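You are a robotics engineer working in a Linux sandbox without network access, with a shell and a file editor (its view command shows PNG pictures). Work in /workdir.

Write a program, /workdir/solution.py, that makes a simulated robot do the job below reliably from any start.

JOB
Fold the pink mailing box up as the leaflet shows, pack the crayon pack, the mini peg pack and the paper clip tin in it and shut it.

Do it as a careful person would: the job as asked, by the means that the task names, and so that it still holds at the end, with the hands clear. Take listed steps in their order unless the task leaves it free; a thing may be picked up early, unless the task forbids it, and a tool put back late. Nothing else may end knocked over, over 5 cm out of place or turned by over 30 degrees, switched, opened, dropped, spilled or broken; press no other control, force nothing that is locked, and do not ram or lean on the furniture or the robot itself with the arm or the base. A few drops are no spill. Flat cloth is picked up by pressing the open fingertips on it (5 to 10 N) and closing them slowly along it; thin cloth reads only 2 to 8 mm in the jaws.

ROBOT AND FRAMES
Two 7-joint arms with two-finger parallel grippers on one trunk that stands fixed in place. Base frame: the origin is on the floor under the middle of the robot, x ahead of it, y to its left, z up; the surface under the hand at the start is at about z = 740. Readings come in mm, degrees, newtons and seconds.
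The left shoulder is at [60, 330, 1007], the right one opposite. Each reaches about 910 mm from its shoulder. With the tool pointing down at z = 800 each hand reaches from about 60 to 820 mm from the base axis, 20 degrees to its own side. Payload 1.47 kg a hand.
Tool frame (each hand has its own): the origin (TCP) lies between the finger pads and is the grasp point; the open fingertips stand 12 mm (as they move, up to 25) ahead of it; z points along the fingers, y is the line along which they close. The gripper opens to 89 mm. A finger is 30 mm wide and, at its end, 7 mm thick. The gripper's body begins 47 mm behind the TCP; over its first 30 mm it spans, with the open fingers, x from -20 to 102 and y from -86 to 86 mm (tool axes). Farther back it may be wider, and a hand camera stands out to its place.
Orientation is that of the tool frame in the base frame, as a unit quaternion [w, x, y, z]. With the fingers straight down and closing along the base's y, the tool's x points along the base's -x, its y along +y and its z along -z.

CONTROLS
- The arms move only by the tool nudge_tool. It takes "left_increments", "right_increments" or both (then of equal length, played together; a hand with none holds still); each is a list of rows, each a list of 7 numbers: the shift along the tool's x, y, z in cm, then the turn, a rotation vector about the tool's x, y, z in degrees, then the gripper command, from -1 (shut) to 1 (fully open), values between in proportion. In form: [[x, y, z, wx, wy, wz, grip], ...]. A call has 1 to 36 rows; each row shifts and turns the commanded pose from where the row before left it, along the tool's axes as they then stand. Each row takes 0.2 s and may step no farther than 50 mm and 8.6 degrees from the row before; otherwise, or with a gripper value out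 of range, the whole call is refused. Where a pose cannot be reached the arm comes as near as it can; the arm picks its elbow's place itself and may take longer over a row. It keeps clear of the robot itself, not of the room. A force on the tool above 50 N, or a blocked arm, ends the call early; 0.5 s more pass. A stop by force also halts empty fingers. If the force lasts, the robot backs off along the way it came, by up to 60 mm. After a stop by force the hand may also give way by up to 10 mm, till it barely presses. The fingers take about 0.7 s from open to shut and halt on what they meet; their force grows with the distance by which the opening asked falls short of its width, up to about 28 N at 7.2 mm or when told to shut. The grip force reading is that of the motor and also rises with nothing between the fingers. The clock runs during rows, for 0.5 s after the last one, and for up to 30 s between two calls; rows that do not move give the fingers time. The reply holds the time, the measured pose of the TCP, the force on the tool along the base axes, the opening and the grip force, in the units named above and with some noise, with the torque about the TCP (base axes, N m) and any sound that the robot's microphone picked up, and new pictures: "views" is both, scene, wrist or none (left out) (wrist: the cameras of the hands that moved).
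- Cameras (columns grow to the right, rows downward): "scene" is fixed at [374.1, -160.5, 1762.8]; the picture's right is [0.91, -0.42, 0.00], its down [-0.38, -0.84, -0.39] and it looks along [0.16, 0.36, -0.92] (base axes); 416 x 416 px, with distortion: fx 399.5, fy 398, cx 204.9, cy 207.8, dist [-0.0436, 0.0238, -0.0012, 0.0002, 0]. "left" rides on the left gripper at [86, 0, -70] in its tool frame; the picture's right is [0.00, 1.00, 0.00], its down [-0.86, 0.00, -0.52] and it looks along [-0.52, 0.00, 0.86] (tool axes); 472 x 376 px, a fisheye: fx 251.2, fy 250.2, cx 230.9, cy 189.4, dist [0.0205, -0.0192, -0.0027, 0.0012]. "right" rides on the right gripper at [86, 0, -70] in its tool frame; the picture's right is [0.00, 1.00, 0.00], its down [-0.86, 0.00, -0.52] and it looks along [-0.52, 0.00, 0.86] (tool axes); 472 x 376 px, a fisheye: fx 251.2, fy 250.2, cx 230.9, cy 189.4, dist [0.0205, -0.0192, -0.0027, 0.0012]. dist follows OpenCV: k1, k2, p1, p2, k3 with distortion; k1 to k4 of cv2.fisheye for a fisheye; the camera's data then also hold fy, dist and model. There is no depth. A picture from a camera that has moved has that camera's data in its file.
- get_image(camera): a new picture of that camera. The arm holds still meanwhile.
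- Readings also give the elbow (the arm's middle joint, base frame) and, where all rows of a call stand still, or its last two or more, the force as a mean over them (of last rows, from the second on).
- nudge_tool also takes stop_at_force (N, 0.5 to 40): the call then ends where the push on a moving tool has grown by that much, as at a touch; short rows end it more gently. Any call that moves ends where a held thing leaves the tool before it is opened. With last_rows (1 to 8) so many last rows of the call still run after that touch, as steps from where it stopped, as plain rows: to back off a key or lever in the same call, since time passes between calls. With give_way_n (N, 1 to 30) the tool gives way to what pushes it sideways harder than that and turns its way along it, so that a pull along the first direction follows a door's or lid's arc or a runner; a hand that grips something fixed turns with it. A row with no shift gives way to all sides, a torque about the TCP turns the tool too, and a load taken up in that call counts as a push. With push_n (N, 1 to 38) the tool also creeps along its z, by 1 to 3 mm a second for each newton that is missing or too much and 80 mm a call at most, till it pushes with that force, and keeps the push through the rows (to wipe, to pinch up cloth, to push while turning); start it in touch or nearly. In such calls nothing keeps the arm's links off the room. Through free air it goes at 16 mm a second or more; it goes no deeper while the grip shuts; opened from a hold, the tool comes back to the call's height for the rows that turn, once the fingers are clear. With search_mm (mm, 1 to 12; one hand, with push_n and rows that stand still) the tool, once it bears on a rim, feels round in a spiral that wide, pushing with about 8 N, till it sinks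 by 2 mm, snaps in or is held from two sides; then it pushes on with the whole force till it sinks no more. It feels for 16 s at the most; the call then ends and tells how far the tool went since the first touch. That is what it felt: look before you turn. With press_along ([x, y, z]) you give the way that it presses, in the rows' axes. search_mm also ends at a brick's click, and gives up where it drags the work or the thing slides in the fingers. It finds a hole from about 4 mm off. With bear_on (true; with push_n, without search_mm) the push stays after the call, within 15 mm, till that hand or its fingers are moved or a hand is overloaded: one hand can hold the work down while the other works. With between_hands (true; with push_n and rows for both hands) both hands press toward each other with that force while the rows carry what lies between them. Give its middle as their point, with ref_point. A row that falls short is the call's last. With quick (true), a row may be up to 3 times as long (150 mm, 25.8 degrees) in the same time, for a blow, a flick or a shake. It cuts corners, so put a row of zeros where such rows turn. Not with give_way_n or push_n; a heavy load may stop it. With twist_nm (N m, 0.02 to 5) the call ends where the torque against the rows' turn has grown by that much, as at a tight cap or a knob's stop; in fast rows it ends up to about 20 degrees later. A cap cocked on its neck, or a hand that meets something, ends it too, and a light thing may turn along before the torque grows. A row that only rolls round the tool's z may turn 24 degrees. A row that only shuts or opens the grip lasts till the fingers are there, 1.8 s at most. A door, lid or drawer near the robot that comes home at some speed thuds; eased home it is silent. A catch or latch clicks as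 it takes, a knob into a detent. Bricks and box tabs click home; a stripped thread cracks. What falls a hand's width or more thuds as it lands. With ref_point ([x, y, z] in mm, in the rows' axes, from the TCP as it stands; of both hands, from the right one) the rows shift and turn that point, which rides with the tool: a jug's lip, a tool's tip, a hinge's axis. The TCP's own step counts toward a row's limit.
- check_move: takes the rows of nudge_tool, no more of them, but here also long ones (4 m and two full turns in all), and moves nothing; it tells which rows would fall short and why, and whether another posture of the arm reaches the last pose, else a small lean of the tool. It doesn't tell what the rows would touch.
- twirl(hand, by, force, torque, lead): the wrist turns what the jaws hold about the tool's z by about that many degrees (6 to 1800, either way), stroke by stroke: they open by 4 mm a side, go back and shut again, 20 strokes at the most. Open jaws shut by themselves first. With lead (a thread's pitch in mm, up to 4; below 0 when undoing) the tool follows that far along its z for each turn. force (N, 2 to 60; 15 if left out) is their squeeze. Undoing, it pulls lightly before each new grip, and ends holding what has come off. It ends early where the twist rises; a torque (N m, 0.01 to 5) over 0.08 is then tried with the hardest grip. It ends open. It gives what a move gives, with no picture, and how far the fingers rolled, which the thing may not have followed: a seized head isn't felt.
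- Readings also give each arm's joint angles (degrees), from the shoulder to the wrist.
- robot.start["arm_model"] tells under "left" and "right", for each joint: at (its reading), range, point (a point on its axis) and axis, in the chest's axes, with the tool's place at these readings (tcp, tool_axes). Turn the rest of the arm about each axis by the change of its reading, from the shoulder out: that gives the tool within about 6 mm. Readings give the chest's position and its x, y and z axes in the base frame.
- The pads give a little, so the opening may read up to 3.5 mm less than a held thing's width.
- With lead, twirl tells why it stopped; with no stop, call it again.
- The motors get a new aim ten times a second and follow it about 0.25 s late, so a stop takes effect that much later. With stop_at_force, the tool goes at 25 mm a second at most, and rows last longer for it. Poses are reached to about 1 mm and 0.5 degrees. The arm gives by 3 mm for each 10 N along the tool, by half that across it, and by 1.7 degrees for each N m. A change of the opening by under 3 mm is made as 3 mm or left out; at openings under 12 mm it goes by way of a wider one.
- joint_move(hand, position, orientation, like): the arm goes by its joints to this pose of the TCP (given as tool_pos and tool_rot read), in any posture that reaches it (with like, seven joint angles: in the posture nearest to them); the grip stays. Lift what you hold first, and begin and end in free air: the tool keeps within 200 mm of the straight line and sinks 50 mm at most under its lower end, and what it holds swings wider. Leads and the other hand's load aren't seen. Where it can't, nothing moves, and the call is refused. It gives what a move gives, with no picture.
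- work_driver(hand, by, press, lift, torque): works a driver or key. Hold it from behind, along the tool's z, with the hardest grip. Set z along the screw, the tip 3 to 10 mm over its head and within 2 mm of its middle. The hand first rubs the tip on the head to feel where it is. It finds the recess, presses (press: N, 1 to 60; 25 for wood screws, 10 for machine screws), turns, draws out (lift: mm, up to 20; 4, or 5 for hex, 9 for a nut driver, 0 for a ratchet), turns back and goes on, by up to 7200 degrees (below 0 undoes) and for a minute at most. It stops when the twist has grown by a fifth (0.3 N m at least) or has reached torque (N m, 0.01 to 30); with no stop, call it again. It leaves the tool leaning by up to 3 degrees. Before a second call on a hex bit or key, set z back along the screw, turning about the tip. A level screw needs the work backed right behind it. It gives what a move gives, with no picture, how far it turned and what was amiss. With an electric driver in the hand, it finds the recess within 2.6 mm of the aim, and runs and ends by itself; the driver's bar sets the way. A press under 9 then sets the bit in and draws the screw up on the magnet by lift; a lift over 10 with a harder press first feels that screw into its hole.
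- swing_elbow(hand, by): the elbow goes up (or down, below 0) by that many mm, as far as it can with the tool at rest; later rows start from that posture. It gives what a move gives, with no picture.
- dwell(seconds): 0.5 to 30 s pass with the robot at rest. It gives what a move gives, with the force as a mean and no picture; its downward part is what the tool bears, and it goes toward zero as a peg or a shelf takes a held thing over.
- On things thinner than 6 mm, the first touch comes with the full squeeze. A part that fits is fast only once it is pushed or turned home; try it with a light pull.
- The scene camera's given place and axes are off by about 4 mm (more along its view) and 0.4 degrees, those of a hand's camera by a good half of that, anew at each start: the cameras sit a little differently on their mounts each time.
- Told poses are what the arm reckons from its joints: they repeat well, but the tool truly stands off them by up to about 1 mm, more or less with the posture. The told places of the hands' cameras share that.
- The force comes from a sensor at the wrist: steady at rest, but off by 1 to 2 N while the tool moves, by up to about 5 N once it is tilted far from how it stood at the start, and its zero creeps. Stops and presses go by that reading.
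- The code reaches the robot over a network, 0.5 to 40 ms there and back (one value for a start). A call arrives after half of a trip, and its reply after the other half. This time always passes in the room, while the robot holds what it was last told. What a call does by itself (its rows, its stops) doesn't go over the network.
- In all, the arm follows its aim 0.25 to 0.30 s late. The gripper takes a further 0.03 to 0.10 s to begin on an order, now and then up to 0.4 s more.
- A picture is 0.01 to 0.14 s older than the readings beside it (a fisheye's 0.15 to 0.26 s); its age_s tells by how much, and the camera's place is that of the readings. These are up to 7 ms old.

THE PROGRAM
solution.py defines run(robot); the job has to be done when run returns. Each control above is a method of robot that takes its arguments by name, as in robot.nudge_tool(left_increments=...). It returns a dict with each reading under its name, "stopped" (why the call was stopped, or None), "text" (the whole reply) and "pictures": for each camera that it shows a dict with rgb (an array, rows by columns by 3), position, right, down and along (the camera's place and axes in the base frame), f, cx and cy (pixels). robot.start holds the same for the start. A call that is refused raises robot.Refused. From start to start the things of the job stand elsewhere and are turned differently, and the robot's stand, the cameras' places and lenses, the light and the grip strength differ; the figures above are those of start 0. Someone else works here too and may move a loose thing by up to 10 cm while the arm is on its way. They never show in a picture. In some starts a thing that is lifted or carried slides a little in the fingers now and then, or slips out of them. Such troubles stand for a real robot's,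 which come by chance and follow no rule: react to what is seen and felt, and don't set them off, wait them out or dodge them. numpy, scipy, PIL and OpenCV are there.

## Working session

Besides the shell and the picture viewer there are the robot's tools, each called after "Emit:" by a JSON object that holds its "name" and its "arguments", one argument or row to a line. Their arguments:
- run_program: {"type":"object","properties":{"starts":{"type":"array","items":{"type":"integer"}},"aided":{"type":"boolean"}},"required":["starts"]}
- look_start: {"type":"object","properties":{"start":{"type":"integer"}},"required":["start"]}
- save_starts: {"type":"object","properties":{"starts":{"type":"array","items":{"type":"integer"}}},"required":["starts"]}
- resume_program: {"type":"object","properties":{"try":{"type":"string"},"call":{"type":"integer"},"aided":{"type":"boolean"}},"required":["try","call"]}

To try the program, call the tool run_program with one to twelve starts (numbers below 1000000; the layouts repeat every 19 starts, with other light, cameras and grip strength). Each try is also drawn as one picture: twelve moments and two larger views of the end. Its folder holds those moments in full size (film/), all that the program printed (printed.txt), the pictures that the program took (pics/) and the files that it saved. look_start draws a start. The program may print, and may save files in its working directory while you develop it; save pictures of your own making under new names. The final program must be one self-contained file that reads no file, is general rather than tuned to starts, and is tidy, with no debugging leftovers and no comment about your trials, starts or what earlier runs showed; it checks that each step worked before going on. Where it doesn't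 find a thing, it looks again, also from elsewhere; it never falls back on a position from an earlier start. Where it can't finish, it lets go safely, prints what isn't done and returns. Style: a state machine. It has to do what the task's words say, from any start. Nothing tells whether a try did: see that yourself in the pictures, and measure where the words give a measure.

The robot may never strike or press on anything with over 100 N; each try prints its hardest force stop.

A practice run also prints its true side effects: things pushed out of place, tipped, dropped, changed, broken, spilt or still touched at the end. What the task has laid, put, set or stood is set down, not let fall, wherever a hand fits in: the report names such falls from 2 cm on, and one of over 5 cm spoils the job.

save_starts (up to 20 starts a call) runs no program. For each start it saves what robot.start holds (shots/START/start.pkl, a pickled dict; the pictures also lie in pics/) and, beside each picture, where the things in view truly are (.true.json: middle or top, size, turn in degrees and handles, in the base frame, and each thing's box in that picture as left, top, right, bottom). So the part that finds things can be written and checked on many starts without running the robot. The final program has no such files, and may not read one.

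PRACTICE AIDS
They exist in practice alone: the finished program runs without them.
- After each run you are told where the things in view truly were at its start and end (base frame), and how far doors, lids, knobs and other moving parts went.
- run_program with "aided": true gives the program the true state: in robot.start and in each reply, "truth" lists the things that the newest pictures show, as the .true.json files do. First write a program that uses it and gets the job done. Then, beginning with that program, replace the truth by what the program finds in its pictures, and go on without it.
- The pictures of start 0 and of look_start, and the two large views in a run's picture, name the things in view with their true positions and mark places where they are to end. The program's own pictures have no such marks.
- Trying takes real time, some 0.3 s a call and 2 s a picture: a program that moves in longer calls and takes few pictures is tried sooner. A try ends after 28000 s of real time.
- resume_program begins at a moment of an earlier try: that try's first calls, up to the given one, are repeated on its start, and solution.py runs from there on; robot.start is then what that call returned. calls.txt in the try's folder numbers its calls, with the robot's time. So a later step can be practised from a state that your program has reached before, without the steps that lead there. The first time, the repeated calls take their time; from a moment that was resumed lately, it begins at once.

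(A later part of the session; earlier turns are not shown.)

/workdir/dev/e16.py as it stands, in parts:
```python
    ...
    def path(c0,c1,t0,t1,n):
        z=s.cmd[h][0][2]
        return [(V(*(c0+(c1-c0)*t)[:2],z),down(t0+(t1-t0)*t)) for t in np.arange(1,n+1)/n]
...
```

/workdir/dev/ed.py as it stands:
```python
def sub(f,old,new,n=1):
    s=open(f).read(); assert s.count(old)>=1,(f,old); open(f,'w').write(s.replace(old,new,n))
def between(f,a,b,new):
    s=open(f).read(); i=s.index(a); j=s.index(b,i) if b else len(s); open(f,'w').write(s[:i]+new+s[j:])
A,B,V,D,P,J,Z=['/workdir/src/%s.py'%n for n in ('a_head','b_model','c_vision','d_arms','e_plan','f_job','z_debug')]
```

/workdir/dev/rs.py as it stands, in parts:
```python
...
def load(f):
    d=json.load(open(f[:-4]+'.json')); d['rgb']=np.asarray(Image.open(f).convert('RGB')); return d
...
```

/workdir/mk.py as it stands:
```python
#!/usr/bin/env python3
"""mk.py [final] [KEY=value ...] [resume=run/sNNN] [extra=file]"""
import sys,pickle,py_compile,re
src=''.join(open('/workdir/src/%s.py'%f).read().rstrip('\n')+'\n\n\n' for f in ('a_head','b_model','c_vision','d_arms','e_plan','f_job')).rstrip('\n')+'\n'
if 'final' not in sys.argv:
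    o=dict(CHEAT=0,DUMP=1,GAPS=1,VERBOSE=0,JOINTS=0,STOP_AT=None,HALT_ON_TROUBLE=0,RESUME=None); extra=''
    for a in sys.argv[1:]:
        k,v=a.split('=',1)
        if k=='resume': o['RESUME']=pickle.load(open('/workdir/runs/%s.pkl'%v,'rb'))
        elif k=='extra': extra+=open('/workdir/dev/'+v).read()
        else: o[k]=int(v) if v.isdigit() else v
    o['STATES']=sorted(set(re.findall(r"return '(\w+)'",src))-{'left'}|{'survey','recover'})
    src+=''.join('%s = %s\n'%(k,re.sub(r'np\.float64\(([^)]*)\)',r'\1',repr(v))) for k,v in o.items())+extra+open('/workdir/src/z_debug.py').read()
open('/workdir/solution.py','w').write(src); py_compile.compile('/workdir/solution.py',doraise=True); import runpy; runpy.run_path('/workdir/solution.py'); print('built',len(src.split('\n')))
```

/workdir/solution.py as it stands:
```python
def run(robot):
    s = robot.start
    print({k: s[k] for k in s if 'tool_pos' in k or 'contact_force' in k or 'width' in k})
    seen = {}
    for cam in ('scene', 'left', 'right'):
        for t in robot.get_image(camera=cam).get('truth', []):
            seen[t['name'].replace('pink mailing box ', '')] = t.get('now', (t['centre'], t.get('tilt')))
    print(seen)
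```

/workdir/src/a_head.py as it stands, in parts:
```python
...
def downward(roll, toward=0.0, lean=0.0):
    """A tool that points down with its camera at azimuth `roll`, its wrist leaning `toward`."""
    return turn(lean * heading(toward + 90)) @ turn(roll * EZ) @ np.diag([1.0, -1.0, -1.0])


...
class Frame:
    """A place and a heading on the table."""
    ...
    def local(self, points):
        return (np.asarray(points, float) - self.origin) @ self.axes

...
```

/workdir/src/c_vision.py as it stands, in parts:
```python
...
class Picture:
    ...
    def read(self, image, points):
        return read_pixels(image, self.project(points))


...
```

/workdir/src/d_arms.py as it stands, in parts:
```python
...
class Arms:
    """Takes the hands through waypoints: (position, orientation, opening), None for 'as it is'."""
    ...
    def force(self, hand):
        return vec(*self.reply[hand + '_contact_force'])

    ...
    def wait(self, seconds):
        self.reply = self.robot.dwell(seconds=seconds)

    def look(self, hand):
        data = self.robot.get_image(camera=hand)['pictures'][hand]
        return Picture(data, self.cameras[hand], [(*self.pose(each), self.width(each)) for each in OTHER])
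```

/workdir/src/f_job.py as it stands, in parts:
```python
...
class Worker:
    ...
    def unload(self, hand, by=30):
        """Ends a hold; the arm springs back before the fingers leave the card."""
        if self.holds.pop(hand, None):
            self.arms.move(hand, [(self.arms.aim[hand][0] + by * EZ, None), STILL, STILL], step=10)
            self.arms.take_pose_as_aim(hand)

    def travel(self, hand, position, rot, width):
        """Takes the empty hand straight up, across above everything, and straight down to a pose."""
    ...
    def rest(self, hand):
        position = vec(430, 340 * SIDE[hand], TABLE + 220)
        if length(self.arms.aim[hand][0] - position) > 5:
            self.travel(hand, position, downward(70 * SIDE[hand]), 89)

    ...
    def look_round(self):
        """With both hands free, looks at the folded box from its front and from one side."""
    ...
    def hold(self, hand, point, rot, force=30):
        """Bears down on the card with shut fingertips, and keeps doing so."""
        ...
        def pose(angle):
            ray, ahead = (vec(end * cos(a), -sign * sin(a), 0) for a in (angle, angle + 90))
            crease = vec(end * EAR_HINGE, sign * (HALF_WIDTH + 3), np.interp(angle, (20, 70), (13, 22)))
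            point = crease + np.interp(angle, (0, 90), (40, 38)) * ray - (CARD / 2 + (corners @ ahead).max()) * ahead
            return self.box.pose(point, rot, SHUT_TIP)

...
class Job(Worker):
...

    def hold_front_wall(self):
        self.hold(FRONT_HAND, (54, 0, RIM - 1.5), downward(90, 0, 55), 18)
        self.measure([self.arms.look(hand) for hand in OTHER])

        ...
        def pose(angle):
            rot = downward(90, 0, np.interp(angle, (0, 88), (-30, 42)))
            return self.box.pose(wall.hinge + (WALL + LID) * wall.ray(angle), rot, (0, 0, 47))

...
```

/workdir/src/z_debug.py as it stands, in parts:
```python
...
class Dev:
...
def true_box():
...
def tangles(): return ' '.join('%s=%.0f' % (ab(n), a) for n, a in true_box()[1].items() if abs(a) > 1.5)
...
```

```bash
cd /workdir && cat > dev/hp.py <<'E'
import sys, glob, json, os, numpy as np
np.set_printoptions(precision=1,suppress=True)
CAM=np.array([[0,1,0],[-0.857,0,-0.515],[-0.515,0,0.857]])
for run in sys.argv[1:]:
  for r in sorted(glob.glob('runs/%s*'%run)):
    out=[]
    for f in sorted(glob.glob(r+'/pics/*right.json')):
        d=json.load(open(f)); R=np.array([d['right'],d['down'],d['along']]).T@CAM; p=np.array(d['position'])-R@[86,0,-70]
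        if abs(np.degrees(np.arccos(-R[2,2]))-55)<3: out.append('%s(%.0f %.1f)'%(os.path.basename(f)[:3],p[1],p[2]))
    print(r[5:],*out[:9])
E
python3 dev/hp.py 099 098 100; sed -n '/^def pressing/,/^def /p' solution.py dev/old/final_098.py | head -20; sed -n '/    def lower_lid/,/    def recover/p' dev/old/final_098.py; ls runs/102_start154/pics
```

```text
099_start148 343(-111 815.5) 346(-111 815.5) 349(-111 815.6) 414(-117 813.9)
099_start149 333(-114 815.8) 336(-114 815.9) 339(-113 815.7) 495(-117 813.8)
099_start150 343(-115 815.3) 346(-115 815.3) 349(-115 815.3) 422(-121 812.7)
099_start151 350(-115 815.7) 353(-115 815.7) 357(-114 815.7) 421(-120 813.9)
099_start152 352(-113 815.6) 355(-113 815.7) 358(-113 815.7) 422(-117 813.9)
099_start153 323(-112 815.2) 326(-112 815.1) 338(-112 815.0) 494(-118 813.9)
099_start154 331(-111 814.3) 334(-110 814.1) 346(-109 812.5) 380(-138 814.6) 383(-138 814.6) 386(-138 814.6) 420(-117 814.5) 423(-118 814.6) 426(-118 814.5)
099_start155 354(-114 816.0) 358(-114 816.1) 361(-114 816.1) 424(-119 814.7)
099_start156 341(-114 815.4) 344(-114 815.4) 347(-114 815.4) 419(-120 812.9)
098_start119 341(-114 816.4) 344(-115 816.5) 347(-114 816.5) 424(-116 813.6)
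098_start120 349(-115 815.2) 352(-115 815.3) 359(-115 815.2) 468(-121 812.5)
098_start121 322(-111 815.5) 325(-111 815.6) 328(-111 815.5) 410(-115 813.7)
098_start122 358(-116 816.0) 361(-116 816.0) 364(-117 816.0) 486(-120 812.5)
098_start123 341(-118 815.6) 344(-118 815.6) 356(-119 815.7) 421(-121 813.9)
098_start124 322(-110 815.5) 325(-110 815.6) 328(-110 815.5) 393(-115 814.1)
098_start125 333(-116 815.7) 336(-116 815.8) 339(-116 815.7) 414(-120 812.8)
098_start126 321(-114 815.1) 324(-114 815.0) 327(-114 815.1) 393(-120 813.5)
098_start127 325(-118 815.1) 328(-118 815.4) 340(-118 815.2) 413(-124 812.5)
098_start128 322(-118 815.7) 325(-118 815.8) 337(-118 816.0) 402(-124 813.5)
098_start129 346(-115 814.8) 349(-115 814.9) 361(-115 814.8) 425(-122 813.6)
100_start154 324(-116 814.3) 327(-115 814.3) 335(-115 814.3)
def pressing(box, point, rot):
    """The pose in which the shut fingertips just touch a level face at `point`."""
    lowest = 15 * abs(rot[2, 0]) + 6 * abs(rot[2, 1])
    return box.pose(vec(*point) + lowest * EZ, rot, SHUT_TIP)


class Fold:
    """The poses in which one finger scoops a panel up by its free edge and bends it over."""

    def __init__(self, hand, name, along, roll):
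        self.hand, self.name, self.panel = hand, name, PANELS[name]
        self.hinge = self.panel.hinge + along * np.abs(np.cross(self.panel.out, EZ))
        self.steep, self.slanted = (downward(roll, azimuth(self.panel.out), lean) for lean in (6, 22))
        self.finger = fingertip(self.slanted, 30, self.panel.out)

    def beside(self, box):
        out = self.panel.out
        return *box.pose(self.hinge + (self.panel.reach + 7) * out, self.steep, fingertip(self.steep, 40, out)), 40

    def at(self, box, point):
    def lower_lid(self):
        """Stands the back wall up and brings the lid down till it gapes a little."""
        arms, wall, slanted = self.arms, PANELS['back wall'], downward(90, 180, 40)
        self.look_round()
        if self.angles['back wall'] < 22:
            return 'raise_back'
        self.hold_front_wall()

        def pushing(point, width):
            return *self.box.pose(point, slanted, (0, width / 2 + 6.2, tip(width))), width

        def raising(angle):
            edge = wall.hinge + (WALL + LID) * wall.ray(angle) + CARD / 2 * wall.ray(angle - 90)
            return pushing(edge + 20 * (slanted[:, 2] if angle < 50 else -wall.ray(angle)), 0)

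        def lowering(angle, radius, width):
            return pushing(LID_HINGE + radius * wall.ray(90 + angle) + CARD / 2 * wall.ray(angle), width)

        first = min(self.angles['back wall'], 50) - 15
        self.travel(BACK_HAND, *pushing(wall.hinge + 200 * wall.ray(first), 0))
        arms.move(BACK_HAND, [raising(angle) for angle in [first, *steps(first, 90, 10)]], step=20)
        stages = (8, 95, 0), (16, 85, 0), (22, 75, 20), (28, 70, 45), (33, 66, 70)
        arms.move(BACK_HAND, [lowering(*stage) for stage in stages] + [STILL] * 2, step=10)
        way = [lowering(angle, radius, 70) for angle, radius in ((40, 66), (46, 64), (52, 62), (58, 60))]
        if arms.move(BACK_HAND, way, step=4, stop_at_force=7):
            raise Trouble('the wings do not go into the box')
        self.angles.update({'back wall': 90, 'lid': 58})
        return 'tuck_flap'

    def tuck_flap(self):
        """Bends the flap in over the front wall while the other hand lowers the lid."""
        arms, gape = self.arms, 26
        crease = LID_HINGE + LID * vec(cos(gape), 0, sin(gape))

        def tucking(angle, off=0):
            edge = crease + FLAP * vec(cos(angle), 0, -sin(angle)) + CARD / 2 * vec(sin(angle), 0, cos(angle))
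            return self.box.pose((edge[0] + off, 0, max(59, edge[2] - 9)), downward(0), (-15, 0, tip(40)))

        self.unload(FRONT_HAND, 24)
        arms.shift(FRONT_HAND, self.box.axes @ vec(70, 0, 10))
        arms.move(BACK_HAND, [self.over_lid(30), self.over_lid(gape)], step=6)
        self.inspect(FRONT_HAND, 135, searches=(12, 6, 3))
        arms.move(FRONT_HAND, [(*tucking(10, 40), 40)])
        for depth in (53, 49, 45):
            arms.move(BACK_HAND, [self.over_lid(gape)], step=3)
            tucked = np.degrees(np.arccos((depth - CARD / 2 - crease[0]) / FLAP))
            if depth == 53:
                arms.move(FRONT_HAND, [tucking(10, 12), tucking(10)], step=20)
                arms.move(FRONT_HAND, [tucking(angle) for angle in steps(10, tucked - 8, 8)], step=5)
            arms.move(FRONT_HAND, [tucking(tucked), STILL], step=5)
            arms.move(BACK_HAND, [self.over_lid(angle) for angle in (22, 18, 14)] + [STILL], step=3)
            if arms.force(BACK_HAND)[2] < 9:
                arms.shift(FRONT_HAND, self.box.axes @ vec(4, 0, 0), step=2)
                arms.move(BACK_HAND, [self.over_lid(9), STILL], step=3)
                arms.shift(FRONT_HAND, self.box.axes @ vec(36, 0, 3), step=10)
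                return 'press_lid'
        raise Trouble('the flap does not go in behind the front wall')

    def press_lid(self):
        arms = self.arms
        arms.move(BACK_HAND, [self.over_lid(3)], step=3)
        arms.shift(BACK_HAND, -4 * EZ, step=2, stop_at_force=15)
        arms.wait(8)
        arms.shift(BACK_HAND, self.box.axes @ vec(-2, 0, 12), step=2)
        arms.shift(BACK_HAND, self.box.axes @ vec(-20, 0, 70), step=10)
        self.angles.update(dict.fromkeys(family('back wall') + [ear(-1, 1), ear(-1, -1)], 90))
        from_front, from_side = self.look_round()
        above_rim = self.box.world(grid(np.arange(-55, 51, 5), [-78], RIM + 13))
        if (from_side.read(from_side.colour(pink), above_rim) > 0.15).mean() > 0.15:
            raise Trouble('the lid stays ajar')
        if find_label(from_front, self.things[0], self.box.origin, 90)[0] > THING_SEEN:
            raise Trouble('the lid has sprung open')
        return 'finish'

    def finish(self):
        for hand in OTHER:
            self.rest(hand)
        print('The box is folded, packed and shut.')

    def recover(self):
354_scene.json
354_scene.png
```

View /workdir/runs/102_start154/film.png

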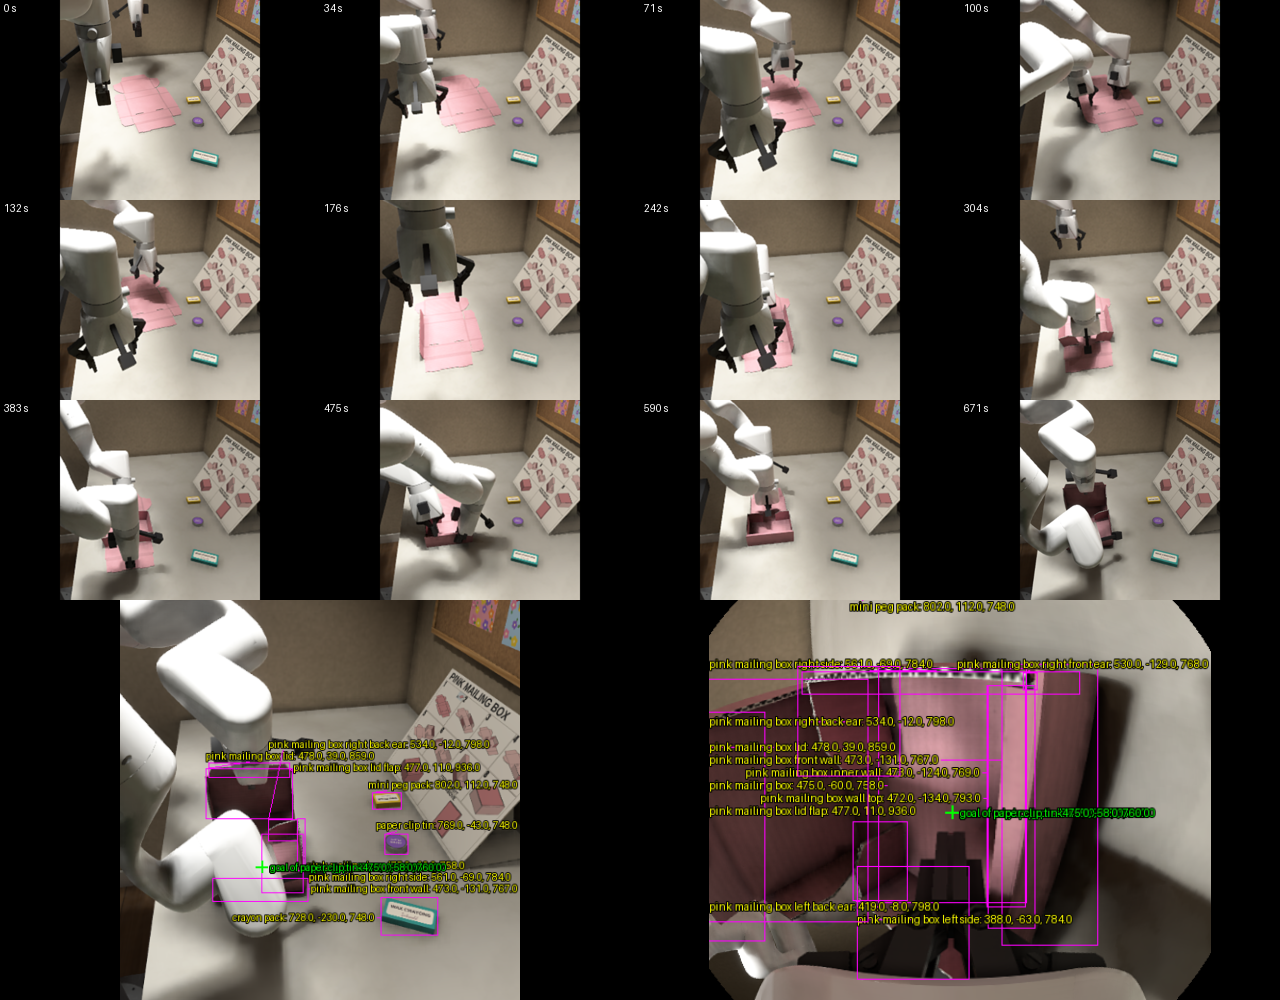

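```bash
cd /workdir && cat > solution.py <<'E'
def run(robot):
    s = robot.start
    print({k: s[k] for k in s if 'tool_pos' in k or 'contact_force' in k or 'width' in k})
    r = robot.get_image(camera='right')
    print({t['name'].replace('pink mailing box ', ''): (t.get('now'), t.get('pivot') or t.get('centre'), t.get('tilt')) for t in r.get('truth', [])})
E
cp solution.py dev/peek.py; grep -n "SHUT_TIP =\|^def tip" -A3 dev/old/final_098.py; sed -n '/^def downward/,/^def /p;/    def push(/,/    def look/p;/    def touch_down/,/    def hold(/p;/^def hand_blocks/,/^def /p' dev/old/final_098.py
```

```text
224:def tip(width):
225-    """How far the fingertips stand ahead of the TCP at this opening."""
226-    return float(np.interp(width, [0, 11, 22, 45, 67, 89], [24.4, 25, 25.1, 23.4, 19.5, 12.2]))
227-
--
229:SHUT_TIP = (0, 0, tip(0))
230-
231-
232-def hand_blocks(width):
def downward(roll, toward=0.0, lean=0.0):
    """A tool that points down with its camera at azimuth `roll`, its wrist leaning `toward`."""
    return turn(lean * heading(toward + 90)) @ turn(roll * EZ) @ np.diag([1.0, -1.0, -1.0])


def lean_and_roll(rot):
def hand_blocks(width):
    """The hand's outline as blocks in tool axes: (lower corner, upper corner) each."""
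    half, end, knuckle = width / 2, tip(width), np.interp(width, [0, 44, 89], [53, 71, 86])
    link = (knuckle + half + 12) / 2
    return np.array([[(-15, half, end - 55), (15, half + 11.5, end)],
                     [(-15, -half - 11.5, end - 55), (15, -half, end)],
                     [(-13, half, -45), (13, link, -28)],
                     [(-13, -link, -45), (13, -half, -28)],
                     [(-13, -knuckle, -62), (13, knuckle, -45)],
                     [(-22, -51, -100), (31, 51, -45)],
                     [(-36, -46, -155), (36, 46, -100)],
                     [(-56, -17, -118), (-30, 17, -82)],
                     [(-42, -42, -292), (42, 42, -155)],
                     [(36, -6, -125), (80, 6, -88)],
                     [(76, -17, -98), (110, 17, -66)]], float)


def hand_corners(position, rot, width):
    def push(self, hand, way, force, direction, **options):
        along = [float(value) for value in direction @ self.aim[hand][1]]
        self.move(hand, way, push_n=force, press_along=along, **options)

    def unwind(self, hand, position, rot):
        """Goes by the joints to a pose high over the table, into the arm's roomiest posture."""
        x, y, z, w = Rotation.from_matrix(rot).as_quat().tolist()
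        self.reply = self.robot.joint_move(hand=hand, position=position.tolist(), orientation=[w, x, y, z],
                                           like=HOME_JOINTS)
        self.take_pose_as_aim(hand)
        if self.reply['stopped']:
            raise Trouble(self.reply['stopped'])

    def wound_up(self, hand):
        """Whether the arm has slipped into a posture that leaves its joints little room."""
        joints = self.reply[hand + '_joint angles']
        return joints[5] < -15 or abs(joints[4]) > 150 or max(abs(joints[0]), abs(joints[2])) > 130

    def wait(self, seconds):
        self.reply = self.robot.dwell(seconds=seconds)

    def look(self, hand):
    def touch_down(self, hand, position, above=7):
        """Lowers the hand gently on to what should lie at this height."""
        self.arms.move(hand, [(position + above * EZ, None)])
        if not self.arms.move(hand, [(position - 8 * EZ, None)], step=3, stop_at_force=3):
            raise Trouble('the %s hand meets nothing' % hand)

    def hold(self, hand, point, rot, force=30):
```

Emit:
{"name": "resume_program", "arguments": {
  "try": "099_start154",
  "call": 304,
  "aided": true
}}

```text
start 154: the program ran to its end; ended at 654 s after 1 calls; force stops 0; side effects: parcel roll is still touched; picture: runs/103_start154/film.png
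truly, at the start (base frame, mm): pink mailing box middle [573.0, 132.0, 741.0], turned 7.0 degrees; crayon pack middle [728.0, -230.0, 748.0], turned -30.0 degrees; pink mailing box inside top [573.0, 134.0, 743.0], turned 7.0 degrees; mini peg pack middle [802.0, 112.0, 748.0], turned 176.0 degrees; paper clip tin middle [769.0, -43.0, 748.0], turned 158.0 degrees; pink mailing box lid middle [550.0, 312.0, 741.0], turned to -0.0 degrees (shut 90.0, open 0.0); pink mailing box lid flap middle [540.0, 395.0, 741.0], turned to 0.0 degrees (shut 90.0, open 0.0); pink mailing box right lid wing middle [651.0, 328.0, 741.0], turned to 0.0 degrees (shut 90.0, open 0.0); pink mailing box back wall middle [561.0, 225.0, 741.0], turned to -0.0 degrees (shut 90.0, open 0.0); pink mailing box left lid wing middle [449.0, 303.0, 741.0], turned to 0.0 degrees (shut 90.0, open 0.0); pink mailing box right back ear middle [674.0, 238.0, 741.0], turned to 0.0 degrees (shut 90.0, open 0.0); pink mailing box left back ear middle [449.0, 210.0, 741.0], turned to 0.0 degrees (shut 90.0, open 0.0); pink mailing box right side middle [685.0, 146.0, 741.0], turned to -0.0 degrees (shut 90.0, open 0.0); pink mailing box left side middle [461.0, 118.0, 741.0], turned to -0.0 degrees (shut 90.0, open 0.0); pink mailing box left front ear middle [472.0, 26.0, 741.0], turned to -0.0 degrees (shut 90.0, open 0.0); pink mailing box inner wall middle [592.0, -19.0, 741.0], turned to -0.0 degrees (shut 90.0, open 0.0)
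truly, at the end (base frame, mm): pink mailing box middle [478.0, -42.0, 742.0], turned -2.0 degrees; crayon pack middle [728.0, -230.0, 748.0], turned -30.0 degrees; pink mailing box inside top [478.0, -41.0, 743.0], turned -2.0 degrees; mini peg pack middle [802.0, 112.0, 748.0], turned 176.0 degrees; paper clip tin middle [769.0, -43.0, 748.0], turned 158.0 degrees; pink mailing box wall top middle [475.0, -106.0, 794.0], turned to 92.6 degrees (shut 90.0, open 0.0); pink mailing box front wall middle [475.0, -109.0, 768.0], turned to 89.5 degrees (shut 90.0, open 0.0); pink mailing box inner wall middle [475.0, -102.0, 768.0], turned to 86.6 degrees (shut 90.0, open 0.0); pink mailing box right front ear middle [532.0, -108.0, 768.0], turned to 89.6 degrees (shut 90.0, open 0.0); pink mailing box left front ear middle [418.0, -104.0, 768.0], turned to 89.6 degrees (shut 90.0, open 0.0); pink mailing box right side middle [564.0, -46.0, 769.0], turned to 90.4 degrees (shut 90.0, open 0.0); pink mailing box left side middle [391.0, -40.0, 769.0], turned to 90.4 degrees (shut 90.0, open 0.0); pink mailing box lid flap middle [486.0, 216.0, 757.0], turned to 44.1 degrees (shut 90.0, open 0.0); pink mailing box right back ear middle [537.0, 13.0, 769.0], turned to 100.7 degrees (shut 90.0, open 0.0); pink mailing box left back ear middle [422.0, 17.0, 769.0], turned to 100.5 degrees (shut 90.0, open 0.0); pink mailing box back wall middle [481.0, 51.0, 742.0], turned to -0.7 degrees (shut 90.0, open 0.0)
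truly, parts that move: pink mailing box lid turns from 90 (shut) to 0 (open) degrees: -0 at the start, -0.1 to 0.2 on the way, -0 at the end; pink mailing box lid flap turns from 90 (shut) to 0 (open) degrees: 0 at the start, 0 to 87.5 on the way, 44.1 at the end; pink mailing box right lid wing turns from 90 (shut) to 0 (open) degrees: 0 at the start, 0 to 159.9 on the way, 93.9 at the end; pink mailing box back wall turns from 90 (shut) to 0 (open) degrees: -0 at the start, -0.8 to 0.2 on the way, -0.7 at the end; pink mailing box left lid wing turns from 90 (shut) to 0 (open) degrees: 0 at the start, 0 to 159.3 on the way, 93.7 at the end; pink mailing box right back ear turns from 90 (shut) to 0 (open) degrees: 0 at the start, -2.2 to 169.5 on the way, 100.7 at the end; pink mailing box left back ear turns from 90 (shut) to 0 (open) degrees: 0 at the start, -4.8 to 169 on the way, 100.5 at the end; pink mailing box right side turns from 90 (shut) to 0 (open) degrees: -0 at the start, -0 to 135.5 on the way, 90.4 at the end
{'left_tool_pos': [492.5, 244.8, 890.7], 'left_contact_force': [0.0, 0.2, 0.5], 'left_width': 88.8, 'right_tool_pos': [477.1, -108.7, 812.8], 'right_contact_force': [-2.1, 3.1, 18.9], 'right_width': 0.0}
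{'pink mailing box': (None, [478.0, -42.0, 742.0], 0), 'crayon pack': (None, [728.0, -230.0, 748.0], 0), 'inside': (None, None, None), 'mini peg pack': (None, [802.0, 112.0, 748.0], 0), 'paper clip tin': (None, [769.0, -43.0, 748.0], 0), 'wall top': (92.6, [475.0, -110.0, 794.0], None), 'front wall': (89.5, [475.0, -109.0, 741.0], None), 'inner wall': (86.6, [475.0, -103.0, 794.0], None), 'right front ear': (89.6, [562.0, -109.0, 769.0], None), 'left front ear': (89.6, [389.0, -103.0, 769.0], None), 'right side': (90.4, [564.0, -45.0, 742.0], None), 'left side': (90.4, [391.0, -39.0, 742.0], None), 'lid flap': (44.1, [486.0, 200.0, 741.0], None), 'right back ear': (100.7, [566.0, 18.0, 770.0], None), 'left back ear': (100.5, [393.0, 24.0, 770.0], None), 'back wall': (-0.7, [480.0, 24.0, 742.0], None)}
```

```bash
cd /workdir && cat > dev/hp2.py <<'E'
exec(open('/workdir/dev/vt.py').read())
for run in sys.argv[1:]:
  for r in sorted(glob.glob('runs/%s*'%run)):
    out=[]; last=None
    for f in sorted(glob.glob(r+'/m*.pkl')):
        d=pickle.load(open(f,'rb'))
        p,R,w=d['pics'][0]['hands'][1]
        if abs(np.degrees(np.arccos(-R[2,2]))-55)<3 and d['state']!=last and d['state'] in('raise_back','lower_lid'):
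            tb=Frame(*d['box']); b=Frame(*d['before'][0]); l=tb.local(p)
            out.append('%s x=%.1f z=%.1f (believed %.1f)'%(d['state'][:5],l[0],l[2],b.local(p)[0])); last=d['state']
    print(r[5:],*out)
E
python3 dev/hp2.py 089 081 080 100
```

```text
089_start41 raise x=69.4 z=75.8 (believed 73.4) lower x=73.5 z=73.7 (believed 73.6)
089_start42 raise x=67.4 z=75.4 (believed 73.0) lower x=74.0 z=73.1 (believed 74.0)
089_start43 raise x=67.9 z=75.6 (believed 73.5) lower x=73.0 z=74.3 (believed 73.1)
089_start45 raise x=68.9 z=76.1 (believed 72.9) lower x=73.0 z=74.4 (believed 73.5)
089_start47 raise x=68.5 z=75.4 (believed 73.3) lower x=73.7 z=74.0 (believed 73.4)
089_start48 raise x=68.1 z=75.6 (believed 73.0) lower x=74.7 z=73.2 (believed 74.6)
089_start49 raise x=68.4 z=76.3 (believed 72.8) lower x=74.4 z=73.5 (believed 74.2)
089_start51 raise x=68.1 z=75.4 (believed 73.1) lower x=72.8 z=74.3 (believed 73.5)
081_start37 raise x=67.8 z=76.6 (believed 72.8) lower x=73.7 z=73.4 (believed 74.1)
081_start38 raise x=69.1 z=76.6 (believed 73.2) lower x=73.7 z=73.9 (believed 74.2)
081_start39 raise x=68.2 z=76.6 (believed 72.6) lower x=74.2 z=74.3 (believed 73.6)
081_start46 raise x=67.8 z=76.6 (believed 73.0) lower x=73.7 z=73.9 (believed 73.9)
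081_start48 raise x=68.1 z=76.6 (believed 73.2) lower x=72.7 z=74.2 (believed 73.3)
081_start60 raise x=68.0 z=76.5 (believed 73.3) lower x=73.9 z=73.9 (believed 73.4)
081_start61 raise x=68.2 z=76.9 (believed 72.8) lower x=73.1 z=74.5 (believed 73.7)
081_start63 raise x=67.7 z=76.4 (believed 72.9) lower x=74.0 z=73.9 (believed 73.8)
080_start26 raise x=67.6 z=76.3 (believed 73.4) lower x=73.2 z=73.9 (believed 73.7)
080_start28 raise x=67.0 z=76.7 (believed 72.4) lower x=72.7 z=74.4 (believed 73.5)
080_start30 raise x=68.4 z=76.6 (believed 73.6) lower x=72.9 z=74.1 (believed 73.8)
080_start31 raise x=68.9 z=76.1 (believed 73.6) lower x=73.2 z=74.0 (believed 73.7)
080_start33 raise x=68.2 z=76.4 (believed 73.1) lower x=74.6 z=73.3 (believed 73.9)
080_start34 raise x=68.9 z=76.6 (believed 73.4) lower x=74.3 z=73.6 (believed 74.1)
080_start35 raise x=68.3 z=76.5 (believed 72.6) lower x=74.4 z=73.5 (believed 73.0)
080_start36 raise x=69.4 z=76.3 (believed 73.7) lower x=73.6 z=74.0 (believed 73.6)
100_start154 raise x=68.1 z=74.3 (believed 72.5)/workdir/dev/hp2.py:8: RuntimeWarning: invalid value encountered in arccos
  if abs(np.degrees(np.arccos(-R[2,2]))-55)<3 and d['state']!=last and d['state'] in('raise_back','lower_lid'):
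```

```bash
cd /workdir && cat > dev/x30.py <<'E'
def sweep(s):
    arms = s.arms
    s.unload(FRONT_HAND); s.rest(BACK_HAND)
    for swerve, xs in ((0, (46, 48, 50, 52, 54, 56, 58, 60, 62, 65)), (30, (48, 52, 56, 60, 64, 68)), (-25, (54, 60))):
        for x in xs:
            s.travel(FRONT_HAND, *s.box.pose((90, 0, 130), downward(90, 0, 30)), 0); arms.look(FRONT_HAND)
            s.box = b0 = true_box()[0]
            try: s.hold(FRONT_HAND, (x, 0, RIM - 1.5), downward(90 + swerve, swerve, 55), 18)
            except Trouble as e: print(swerve, x, e); continue
            p0 = b0.local(arms.pose(FRONT_HAND)[0]); arms.wait(10); p1 = b0.local(arms.pose(FRONT_HAND)[0]); arms.look(FRONT_HAND)
            T = Dev.truth
            print(swerve, x, p0, p1 - p0, 'F', arms.force(FRONT_HAND) @ b0.axes, 'box', b0.local(true_box()[0].origin)[:2], 'ear z', T['right back ear']['pivot'][2], 'BW', T['back wall']['now'] if 'back wall' in Dev.fresh else '-', [int(j) for j in arms.reply['right_joint angles']] if x == xs[0] else '')
    raise Halt
Job.raise_back = sweep
E
./mk.py DUMP=0 resume=100_start154/s273 extra=x30.py
```

```text
built 1964
```

Emit:
{"name": "resume_program", "arguments": {
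  "try": "100_start154",
  "call": 273,
  "aided": true
}}

```text
start 154: the program ran to its end; ended at 988 s after 176 calls; force stops 0; side effects: parcel roll is still touched; parcel front is still touched; picture: runs/104_start154/film.png
truly, at the start (base frame, mm): pink mailing box middle [573.0, 132.0, 741.0], turned 7.0 degrees; crayon pack middle [728.0, -230.0, 748.0], turned -30.0 degrees; pink mailing box inside top [573.0, 134.0, 743.0], turned 7.0 degrees; mini peg pack middle [802.0, 112.0, 748.0], turned 176.0 degrees; paper clip tin middle [769.0, -43.0, 748.0], turned 158.0 degrees; pink mailing box lid middle [550.0, 312.0, 741.0], turned to -0.0 degrees (shut 90.0, open 0.0); pink mailing box lid flap middle [540.0, 395.0, 741.0], turned to 0.0 degrees (shut 90.0, open 0.0); pink mailing box right lid wing middle [651.0, 328.0, 741.0], turned to 0.0 degrees (shut 90.0, open 0.0); pink mailing box back wall middle [561.0, 225.0, 741.0], turned to -0.0 degrees (shut 90.0, open 0.0); pink mailing box left lid wing middle [449.0, 303.0, 741.0], turned to 0.0 degrees (shut 90.0, open 0.0); pink mailing box right back ear middle [674.0, 238.0, 741.0], turned to 0.0 degrees (shut 90.0, open 0.0); pink mailing box left back ear middle [449.0, 210.0, 741.0], turned to 0.0 degrees (shut 90.0, open 0.0); pink mailing box right side middle [685.0, 146.0, 741.0], turned to -0.0 degrees (shut 90.0, open 0.0); pink mailing box left side middle [461.0, 118.0, 741.0], turned to -0.0 degrees (shut 90.0, open 0.0); pink mailing box left front ear middle [472.0, 26.0, 741.0], turned to -0.0 degrees (shut 90.0, open 0.0); pink mailing box inner wall middle [592.0, -19.0, 741.0], turned to -0.0 degrees (shut 90.0, open 0.0)
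truly, at the end (base frame, mm): pink mailing box middle [487.0, -40.0, 741.0], turned 0.0 degrees; crayon pack middle [728.0, -230.0, 748.0], turned -30.0 degrees; mini peg pack middle [802.0, 112.0, 748.0], turned 176.0 degrees; paper clip tin middle [769.0, -43.0, 748.0], turned 158.0 degrees; pink mailing box wall top middle [486.0, -103.0, 794.0], turned to 90.0 degrees (shut 90.0, open 0.0); pink mailing box front wall middle [486.0, -107.0, 768.0], turned to 90.4 degrees (shut 90.0, open 0.0); pink mailing box left side middle [400.0, -40.0, 768.0], turned to 90.1 degrees (shut 90.0, open 0.0); pink mailing box right side middle [573.0, -41.0, 768.0], turned to 90.3 degrees (shut 90.0, open 0.0); pink mailing box left back ear middle [430.0, 23.0, 768.0], turned to 90.7 degrees (shut 90.0, open 0.0); pink mailing box right back ear middle [544.0, 22.0, 768.0], turned to 90.7 degrees (shut 90.0, open 0.0); pink mailing box back wall middle [487.0, 53.0, 742.0], turned to -0.0 degrees (shut 90.0, open 0.0); pink mailing box lid flap middle [488.0, 218.0, 757.0], turned to 44.6 degrees (shut 90.0, open 0.0); pink mailing box lid middle [488.0, 141.0, 742.0], turned to -0.0 degrees (shut 90.0, open 0.0); pink mailing box left lid wing middle [407.0, 145.0, 761.0], turned to 93.7 degrees (shut 90.0, open 0.0); pink mailing box right lid wing middle [569.0, 144.0, 761.0], turned to 92.1 degrees (shut 90.0, open 0.0)
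truly, parts that move: pink mailing box lid turns from 90 (shut) to 0 (open) degrees: -0 at the start, -0 to 0.2 on the way, -0 at the end; pink mailing box lid flap turns from 90 (shut) to 0 (open) degrees: 0 at the start, 0 to 45.1 on the way, 44.6 at the end; pink mailing box right lid wing turns from 90 (shut) to 0 (open) degrees: 0 at the start, 0 to 92.4 on the way, 92.1 at the end; pink mailing box back wall turns from 90 (shut) to 0 (open) degrees: -0 at the start, -0.3 to -0 on the way, -0 at the end; pink mailing box left lid wing turns from 90 (shut) to 0 (open) degrees: 0 at the start, 0 to 93.9 on the way, 93.7 at the end; pink mailing box right back ear turns from 90 (shut) to 0 (open) degrees: 0 at the start, 0 to 90.9 on the way, 90.7 at the end; pink mailing box left back ear turns from 90 (shut) to 0 (open) degrees: 0 at the start, 0 to 90.9 on the way, 90.7 at the end; pink mailing box right side turns from 90 (shut) to 0 (open) degrees: -0 at the start, -0 to 90.9 on the way, 90.3 at the end
0 46 [63.8  1.5 71.1] [-0.   0.2 -0.1] F [-2.5 -3.1 16.6] box [0.1 0. ] ear z 769.0 BW -0.3 [6, 18, 1, 133, 79, 55, -55]
0 48 [67.6  0.5 74.4] [-0.2  0.3  0. ] F [-0.6 -5.2 18. ] box [-0.   0.5] ear z 769.0 BW -0.0 
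0 50 [68.6  0.5 74.6] [-0.1  0.5  0. ] F [-0.9 -4.6 17.7] box [-0.2  0.6] ear z 769.0 BW -0.0 
0 52 [71.2  0.4 74.7] [-0.2  0.5  0. ] F [-0.4 -5.2 18.1] box [-0.   0.5] ear z 769.0 BW 0.0 
0 54 [72.9  0.4 74.2] [0.2 0.6 0.1] F [ 0.5 -5.5 18.1] box [-0.6  0.7] ear z 769.0 BW -0.0 
0 56 [75.1 -0.2 73.1] [0.4 0.3 0.1] F [ 0.2 -5.9 18.6] box [-0.5  1. ] ear z 769.0 BW -0.0 
0 58 [77.4  0.4 71.2] [-0.1  0.5 -0.1] F [-0.5 -4.9 18.1] box [-0.3  0.2] ear z 769.0 BW -0.0 
0 60 [78.8 -0.4 71.1] [-0.1  0.5  0. ] F [-0.9 -4.8 17.7] box [-0.2  0.8] ear z 769.0 BW -0.0 
0 62 [80.6 -0.3 71. ] [-0.   0.6 -0.1] F [-0.4 -5.5 17.6] box [-0.   0.6] ear z 769.0 BW -0.0 
0 65 the right hand meets nothing
30 48 [64.7  9.8 74.7] [-0.3  0.5 -0.1] F [-0.1 -5.2 18.3] box [-0.1  0.5] ear z 769.0 BW 0.0 [2, 33, 4, 108, 49, 74, -52]
30 52 [68.5 10.3 75. ] [-0.1  0.5  0. ] F [ 0.1 -5.3 18.1] box [-0.   0.5] ear z 769.0 BW -0.0 
30 56 [72.7 10.9 74.8] [0.2 0.5 0. ] F [-0.  -5.3 18.4] box [-0.   0.4] ear z 769.0 BW -0.0 
30 60 [77.1 10.2 71.8] [-0.1  0.5 -0.1] F [ 0.6 -5.4 17.7] box [-0.4  0.1] ear z 769.0 BW -0.0 
30 64 [80.5  9.7 71.7] [-0.2  0.5  0. ] F [ 0.4 -5.3 16.9] box [-0.1  0.2] ear z 769.0 BW -0.0 
30 68 [83.8 10.5 71.5] [-0.1  0.4  0. ] F [-0.4 -4.4 17.5] box [-0.1  0.2] ear z 769.0 BW 0.0 
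-25 54 [71.7 -7.6 74.2] [-0.3  0.6  0.1] F [-0.  -5.8 18.2] box [-0.2  1.6] ear z 769.0 BW -0.0 [10, 11, 5, 143, 110, 41, -61]
-25 60 [77.7 -8.5 71. ] [-0.   0.5 -0.1] F [ 0.3 -5.7 17.2] box [-0.   0.9] ear z 769.0 BW -0.0 
449 END raise_back t=988 S+=90 S-=90 FE+=90 FE-=90 BE+=91 BE-=91 W+=92 W-=94 F=45 FW=90 WT=90 IW=89
```

```bash
cd /workdir && python3 - <<'E'
import sys; sys.path.insert(0,'dev')
from ed import *
sub(J,'''    def hold_front_wall(self):
        self.hold(FRONT_HAND, (54, 0, RIM - 1.5), downward(90, 0, 55), 18)
''','''    def hold_front_wall(self, force, swerve=0):
        """Bears on the front wall's top; swerved, the fingertips lie across it and cannot slip off."""
        self.hold(FRONT_HAND, (54, 0, RIM - 1.5), downward(90 + swerve, swerve, 55), force)
''')
sub(J,'''        self.hold_front_wall()
        self.unsure.update''','''        self.look_round()
        self.hold_front_wall(28, 30)
        self.unsure.update''')
sub(J,'''        self.hold_front_wall()

        def pushing''','''        self.hold_front_wall(18)

        def pushing''')
E
cat > dev/x31.py <<'E'
_hfw = Job.hold_front_wall
def hfw(s, force, swerve=0):
    _hfw(s, FORCE if swerve and FORCE else force, swerve)
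    print('hold', s.box.local(s.arms.pose(FRONT_HAND)[0]), s.arms.force(FRONT_HAND))
Job.hold_front_wall = hfw
_wait = Arms.wait
def wait(s, t):
    _wait(s, t)
    if t == 2 and Dev.state == 'raise_back':
        print('top', Dev.job.box.local(s.pose(FRONT_HAND)[0]), s.force(FRONT_HAND), 'left', s.force(BACK_HAND), Dev.truth['pink mailing box']['centre'], tangles())
Arms.wait = wait
E
./mk.py STOP_AT=pack HALT_ON_TROUBLE=1 resume=100_start154/s273 extra=x31.py FORCE=8
```

```text
built 1964
```

Emit:
{"name": "resume_program", "arguments": {
  "try": "100_start154",
  "call": 273,
  "aided": true
}}

```text
start 154: the program ran to its end; ended at 657 s after 33 calls; force stops 0; side effects: none; picture: runs/105_start154/film.png
truly, at the start (base frame, mm): pink mailing box middle [573.0, 132.0, 741.0], turned 7.0 degrees; crayon pack middle [728.0, -230.0, 748.0], turned -30.0 degrees; pink mailing box inside top [573.0, 134.0, 743.0], turned 7.0 degrees; mini peg pack middle [802.0, 112.0, 748.0], turned 176.0 degrees; paper clip tin middle [769.0, -43.0, 748.0], turned 158.0 degrees; pink mailing box lid middle [550.0, 312.0, 741.0], turned to -0.0 degrees (shut 90.0, open 0.0); pink mailing box lid flap middle [540.0, 395.0, 741.0], turned to 0.0 degrees (shut 90.0, open 0.0); pink mailing box right lid wing middle [651.0, 328.0, 741.0], turned to 0.0 degrees (shut 90.0, open 0.0); pink mailing box back wall middle [561.0, 225.0, 741.0], turned to -0.0 degrees (shut 90.0, open 0.0); pink mailing box left lid wing middle [449.0, 303.0, 741.0], turned to 0.0 degrees (shut 90.0, open 0.0); pink mailing box right back ear middle [674.0, 238.0, 741.0], turned to 0.0 degrees (shut 90.0, open 0.0); pink mailing box left back ear middle [449.0,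 210.0, 741.0], turned to 0.0 degrees (shut 90.0, open 0.0); pink mailing box right side middle [685.0, 146.0, 741.0], turned to -0.0 degrees (shut 90.0, open 0.0); pink mailing box left side middle [461.0, 118.0, 741.0], turned to -0.0 degrees (shut 90.0, open 0.0); pink mailing box left front ear middle [472.0, 26.0, 741.0], turned to -0.0 degrees (shut 90.0, open 0.0); pink mailing box inner wall middle [592.0, -19.0, 741.0], turned to -0.0 degrees (shut 90.0, open 0.0)
truly, at the end (base frame, mm): pink mailing box middle [470.0, -64.0, 741.0], turned -3.0 degrees; crayon pack middle [728.0, -230.0, 748.0], turned -30.0 degrees; pink mailing box inside top [471.0, -62.0, 743.0], turned -3.0 degrees; mini peg pack middle [802.0, 112.0, 748.0], turned 176.0 degrees; paper clip tin middle [769.0, -43.0, 748.0], turned 158.0 degrees; pink mailing box right side middle [556.0, -68.0, 768.0], turned to 90.8 degrees (shut 90.0, open 0.0); pink mailing box wall top middle [467.0, -127.0, 794.0], turned to 91.9 degrees (shut 90.0, open 0.0); pink mailing box right back ear middle [530.0, -4.0, 768.0], turned to 90.8 degrees (shut 90.0, open 0.0); pink mailing box inner wall middle [468.0, -124.0, 768.0], turned to 87.3 degrees (shut 90.0, open 0.0); pink mailing box front wall middle [467.0, -131.0, 768.0], turned to 89.5 degrees (shut 90.0, open 0.0); pink mailing box right lid wing middle [559.0, 88.0, 821.0], turned to 92.3 degrees (shut 90.0, open 0.0); pink mailing box back wall middle [475.0, 25.0, 756.0], turned to 32.3 degrees (shut 90.0, open 0.0); pink mailing box left back ear middle [417.0, 2.0, 768.0], turned to 90.9 degrees (shut 90.0, open 0.0); pink mailing box lid middle [478.0, 100.0, 802.0], turned to -0.4 degrees (shut 90.0, open 0.0); pink mailing box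 left side middle [384.0, -60.0, 768.0], turned to 90.5 degrees (shut 90.0, open 0.0); pink mailing box lid flap middle [481.0, 157.0, 856.0], turned to 45.1 degrees (shut 90.0, open 0.0)
truly, parts that move: pink mailing box lid turns from 90 (shut) to 0 (open) degrees: -0 at the start, -0.4 to 9.9 on the way, -0.4 at the end; pink mailing box lid flap turns from 90 (shut) to 0 (open) degrees: 0 at the start, 0 to 58.8 on the way, 45.1 at the end; pink mailing box right lid wing turns from 90 (shut) to 0 (open) degrees: 0 at the start, 0 to 92.4 on the way, 92.3 at the end; pink mailing box back wall turns from 90 (shut) to 0 (open) degrees: -0 at the start, -0.1 to 36.6 on the way, 32.3 at the end; pink mailing box left lid wing turns from 90 (shut) to 0 (open) degrees: 0 at the start, 0 to 93.9 on the way, 93.9 at the end; pink mailing box right back ear turns from 90 (shut) to 0 (open) degrees: 0 at the start, 0 to 90.9 on the way, 90.8 at the end; pink mailing box left back ear turns from 90 (shut) to 0 (open) degrees: 0 at the start, 0 to 90.9 on the way, 90.9 at the end; pink mailing box right side turns from 90 (shut) to 0 (open) degrees: -0 at the start, -0 to 90.9 on the way, 90.8 at the end
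hold [69.5 12.7 75.1] [-3.2  0.4  8.1]
top [69.2 12.1 76.4] [-3.9  0.2  8.5] left [4.  0.4 0.2] [477.0, -49.0, 744.0] S+=91 S-=90 FE+=90 FE-=90 BE+=91 BE-=91 W+=92 W-=94 F=40 L=10 FW=90 WT=92 IW=87
306 END raise_back t=657 S+=91 S-=90 FE+=90 FE-=90 BE+=91 BE-=91 W+=92 W-=94 F=45 BW=32 FW=90 WT=92 IW=87
```

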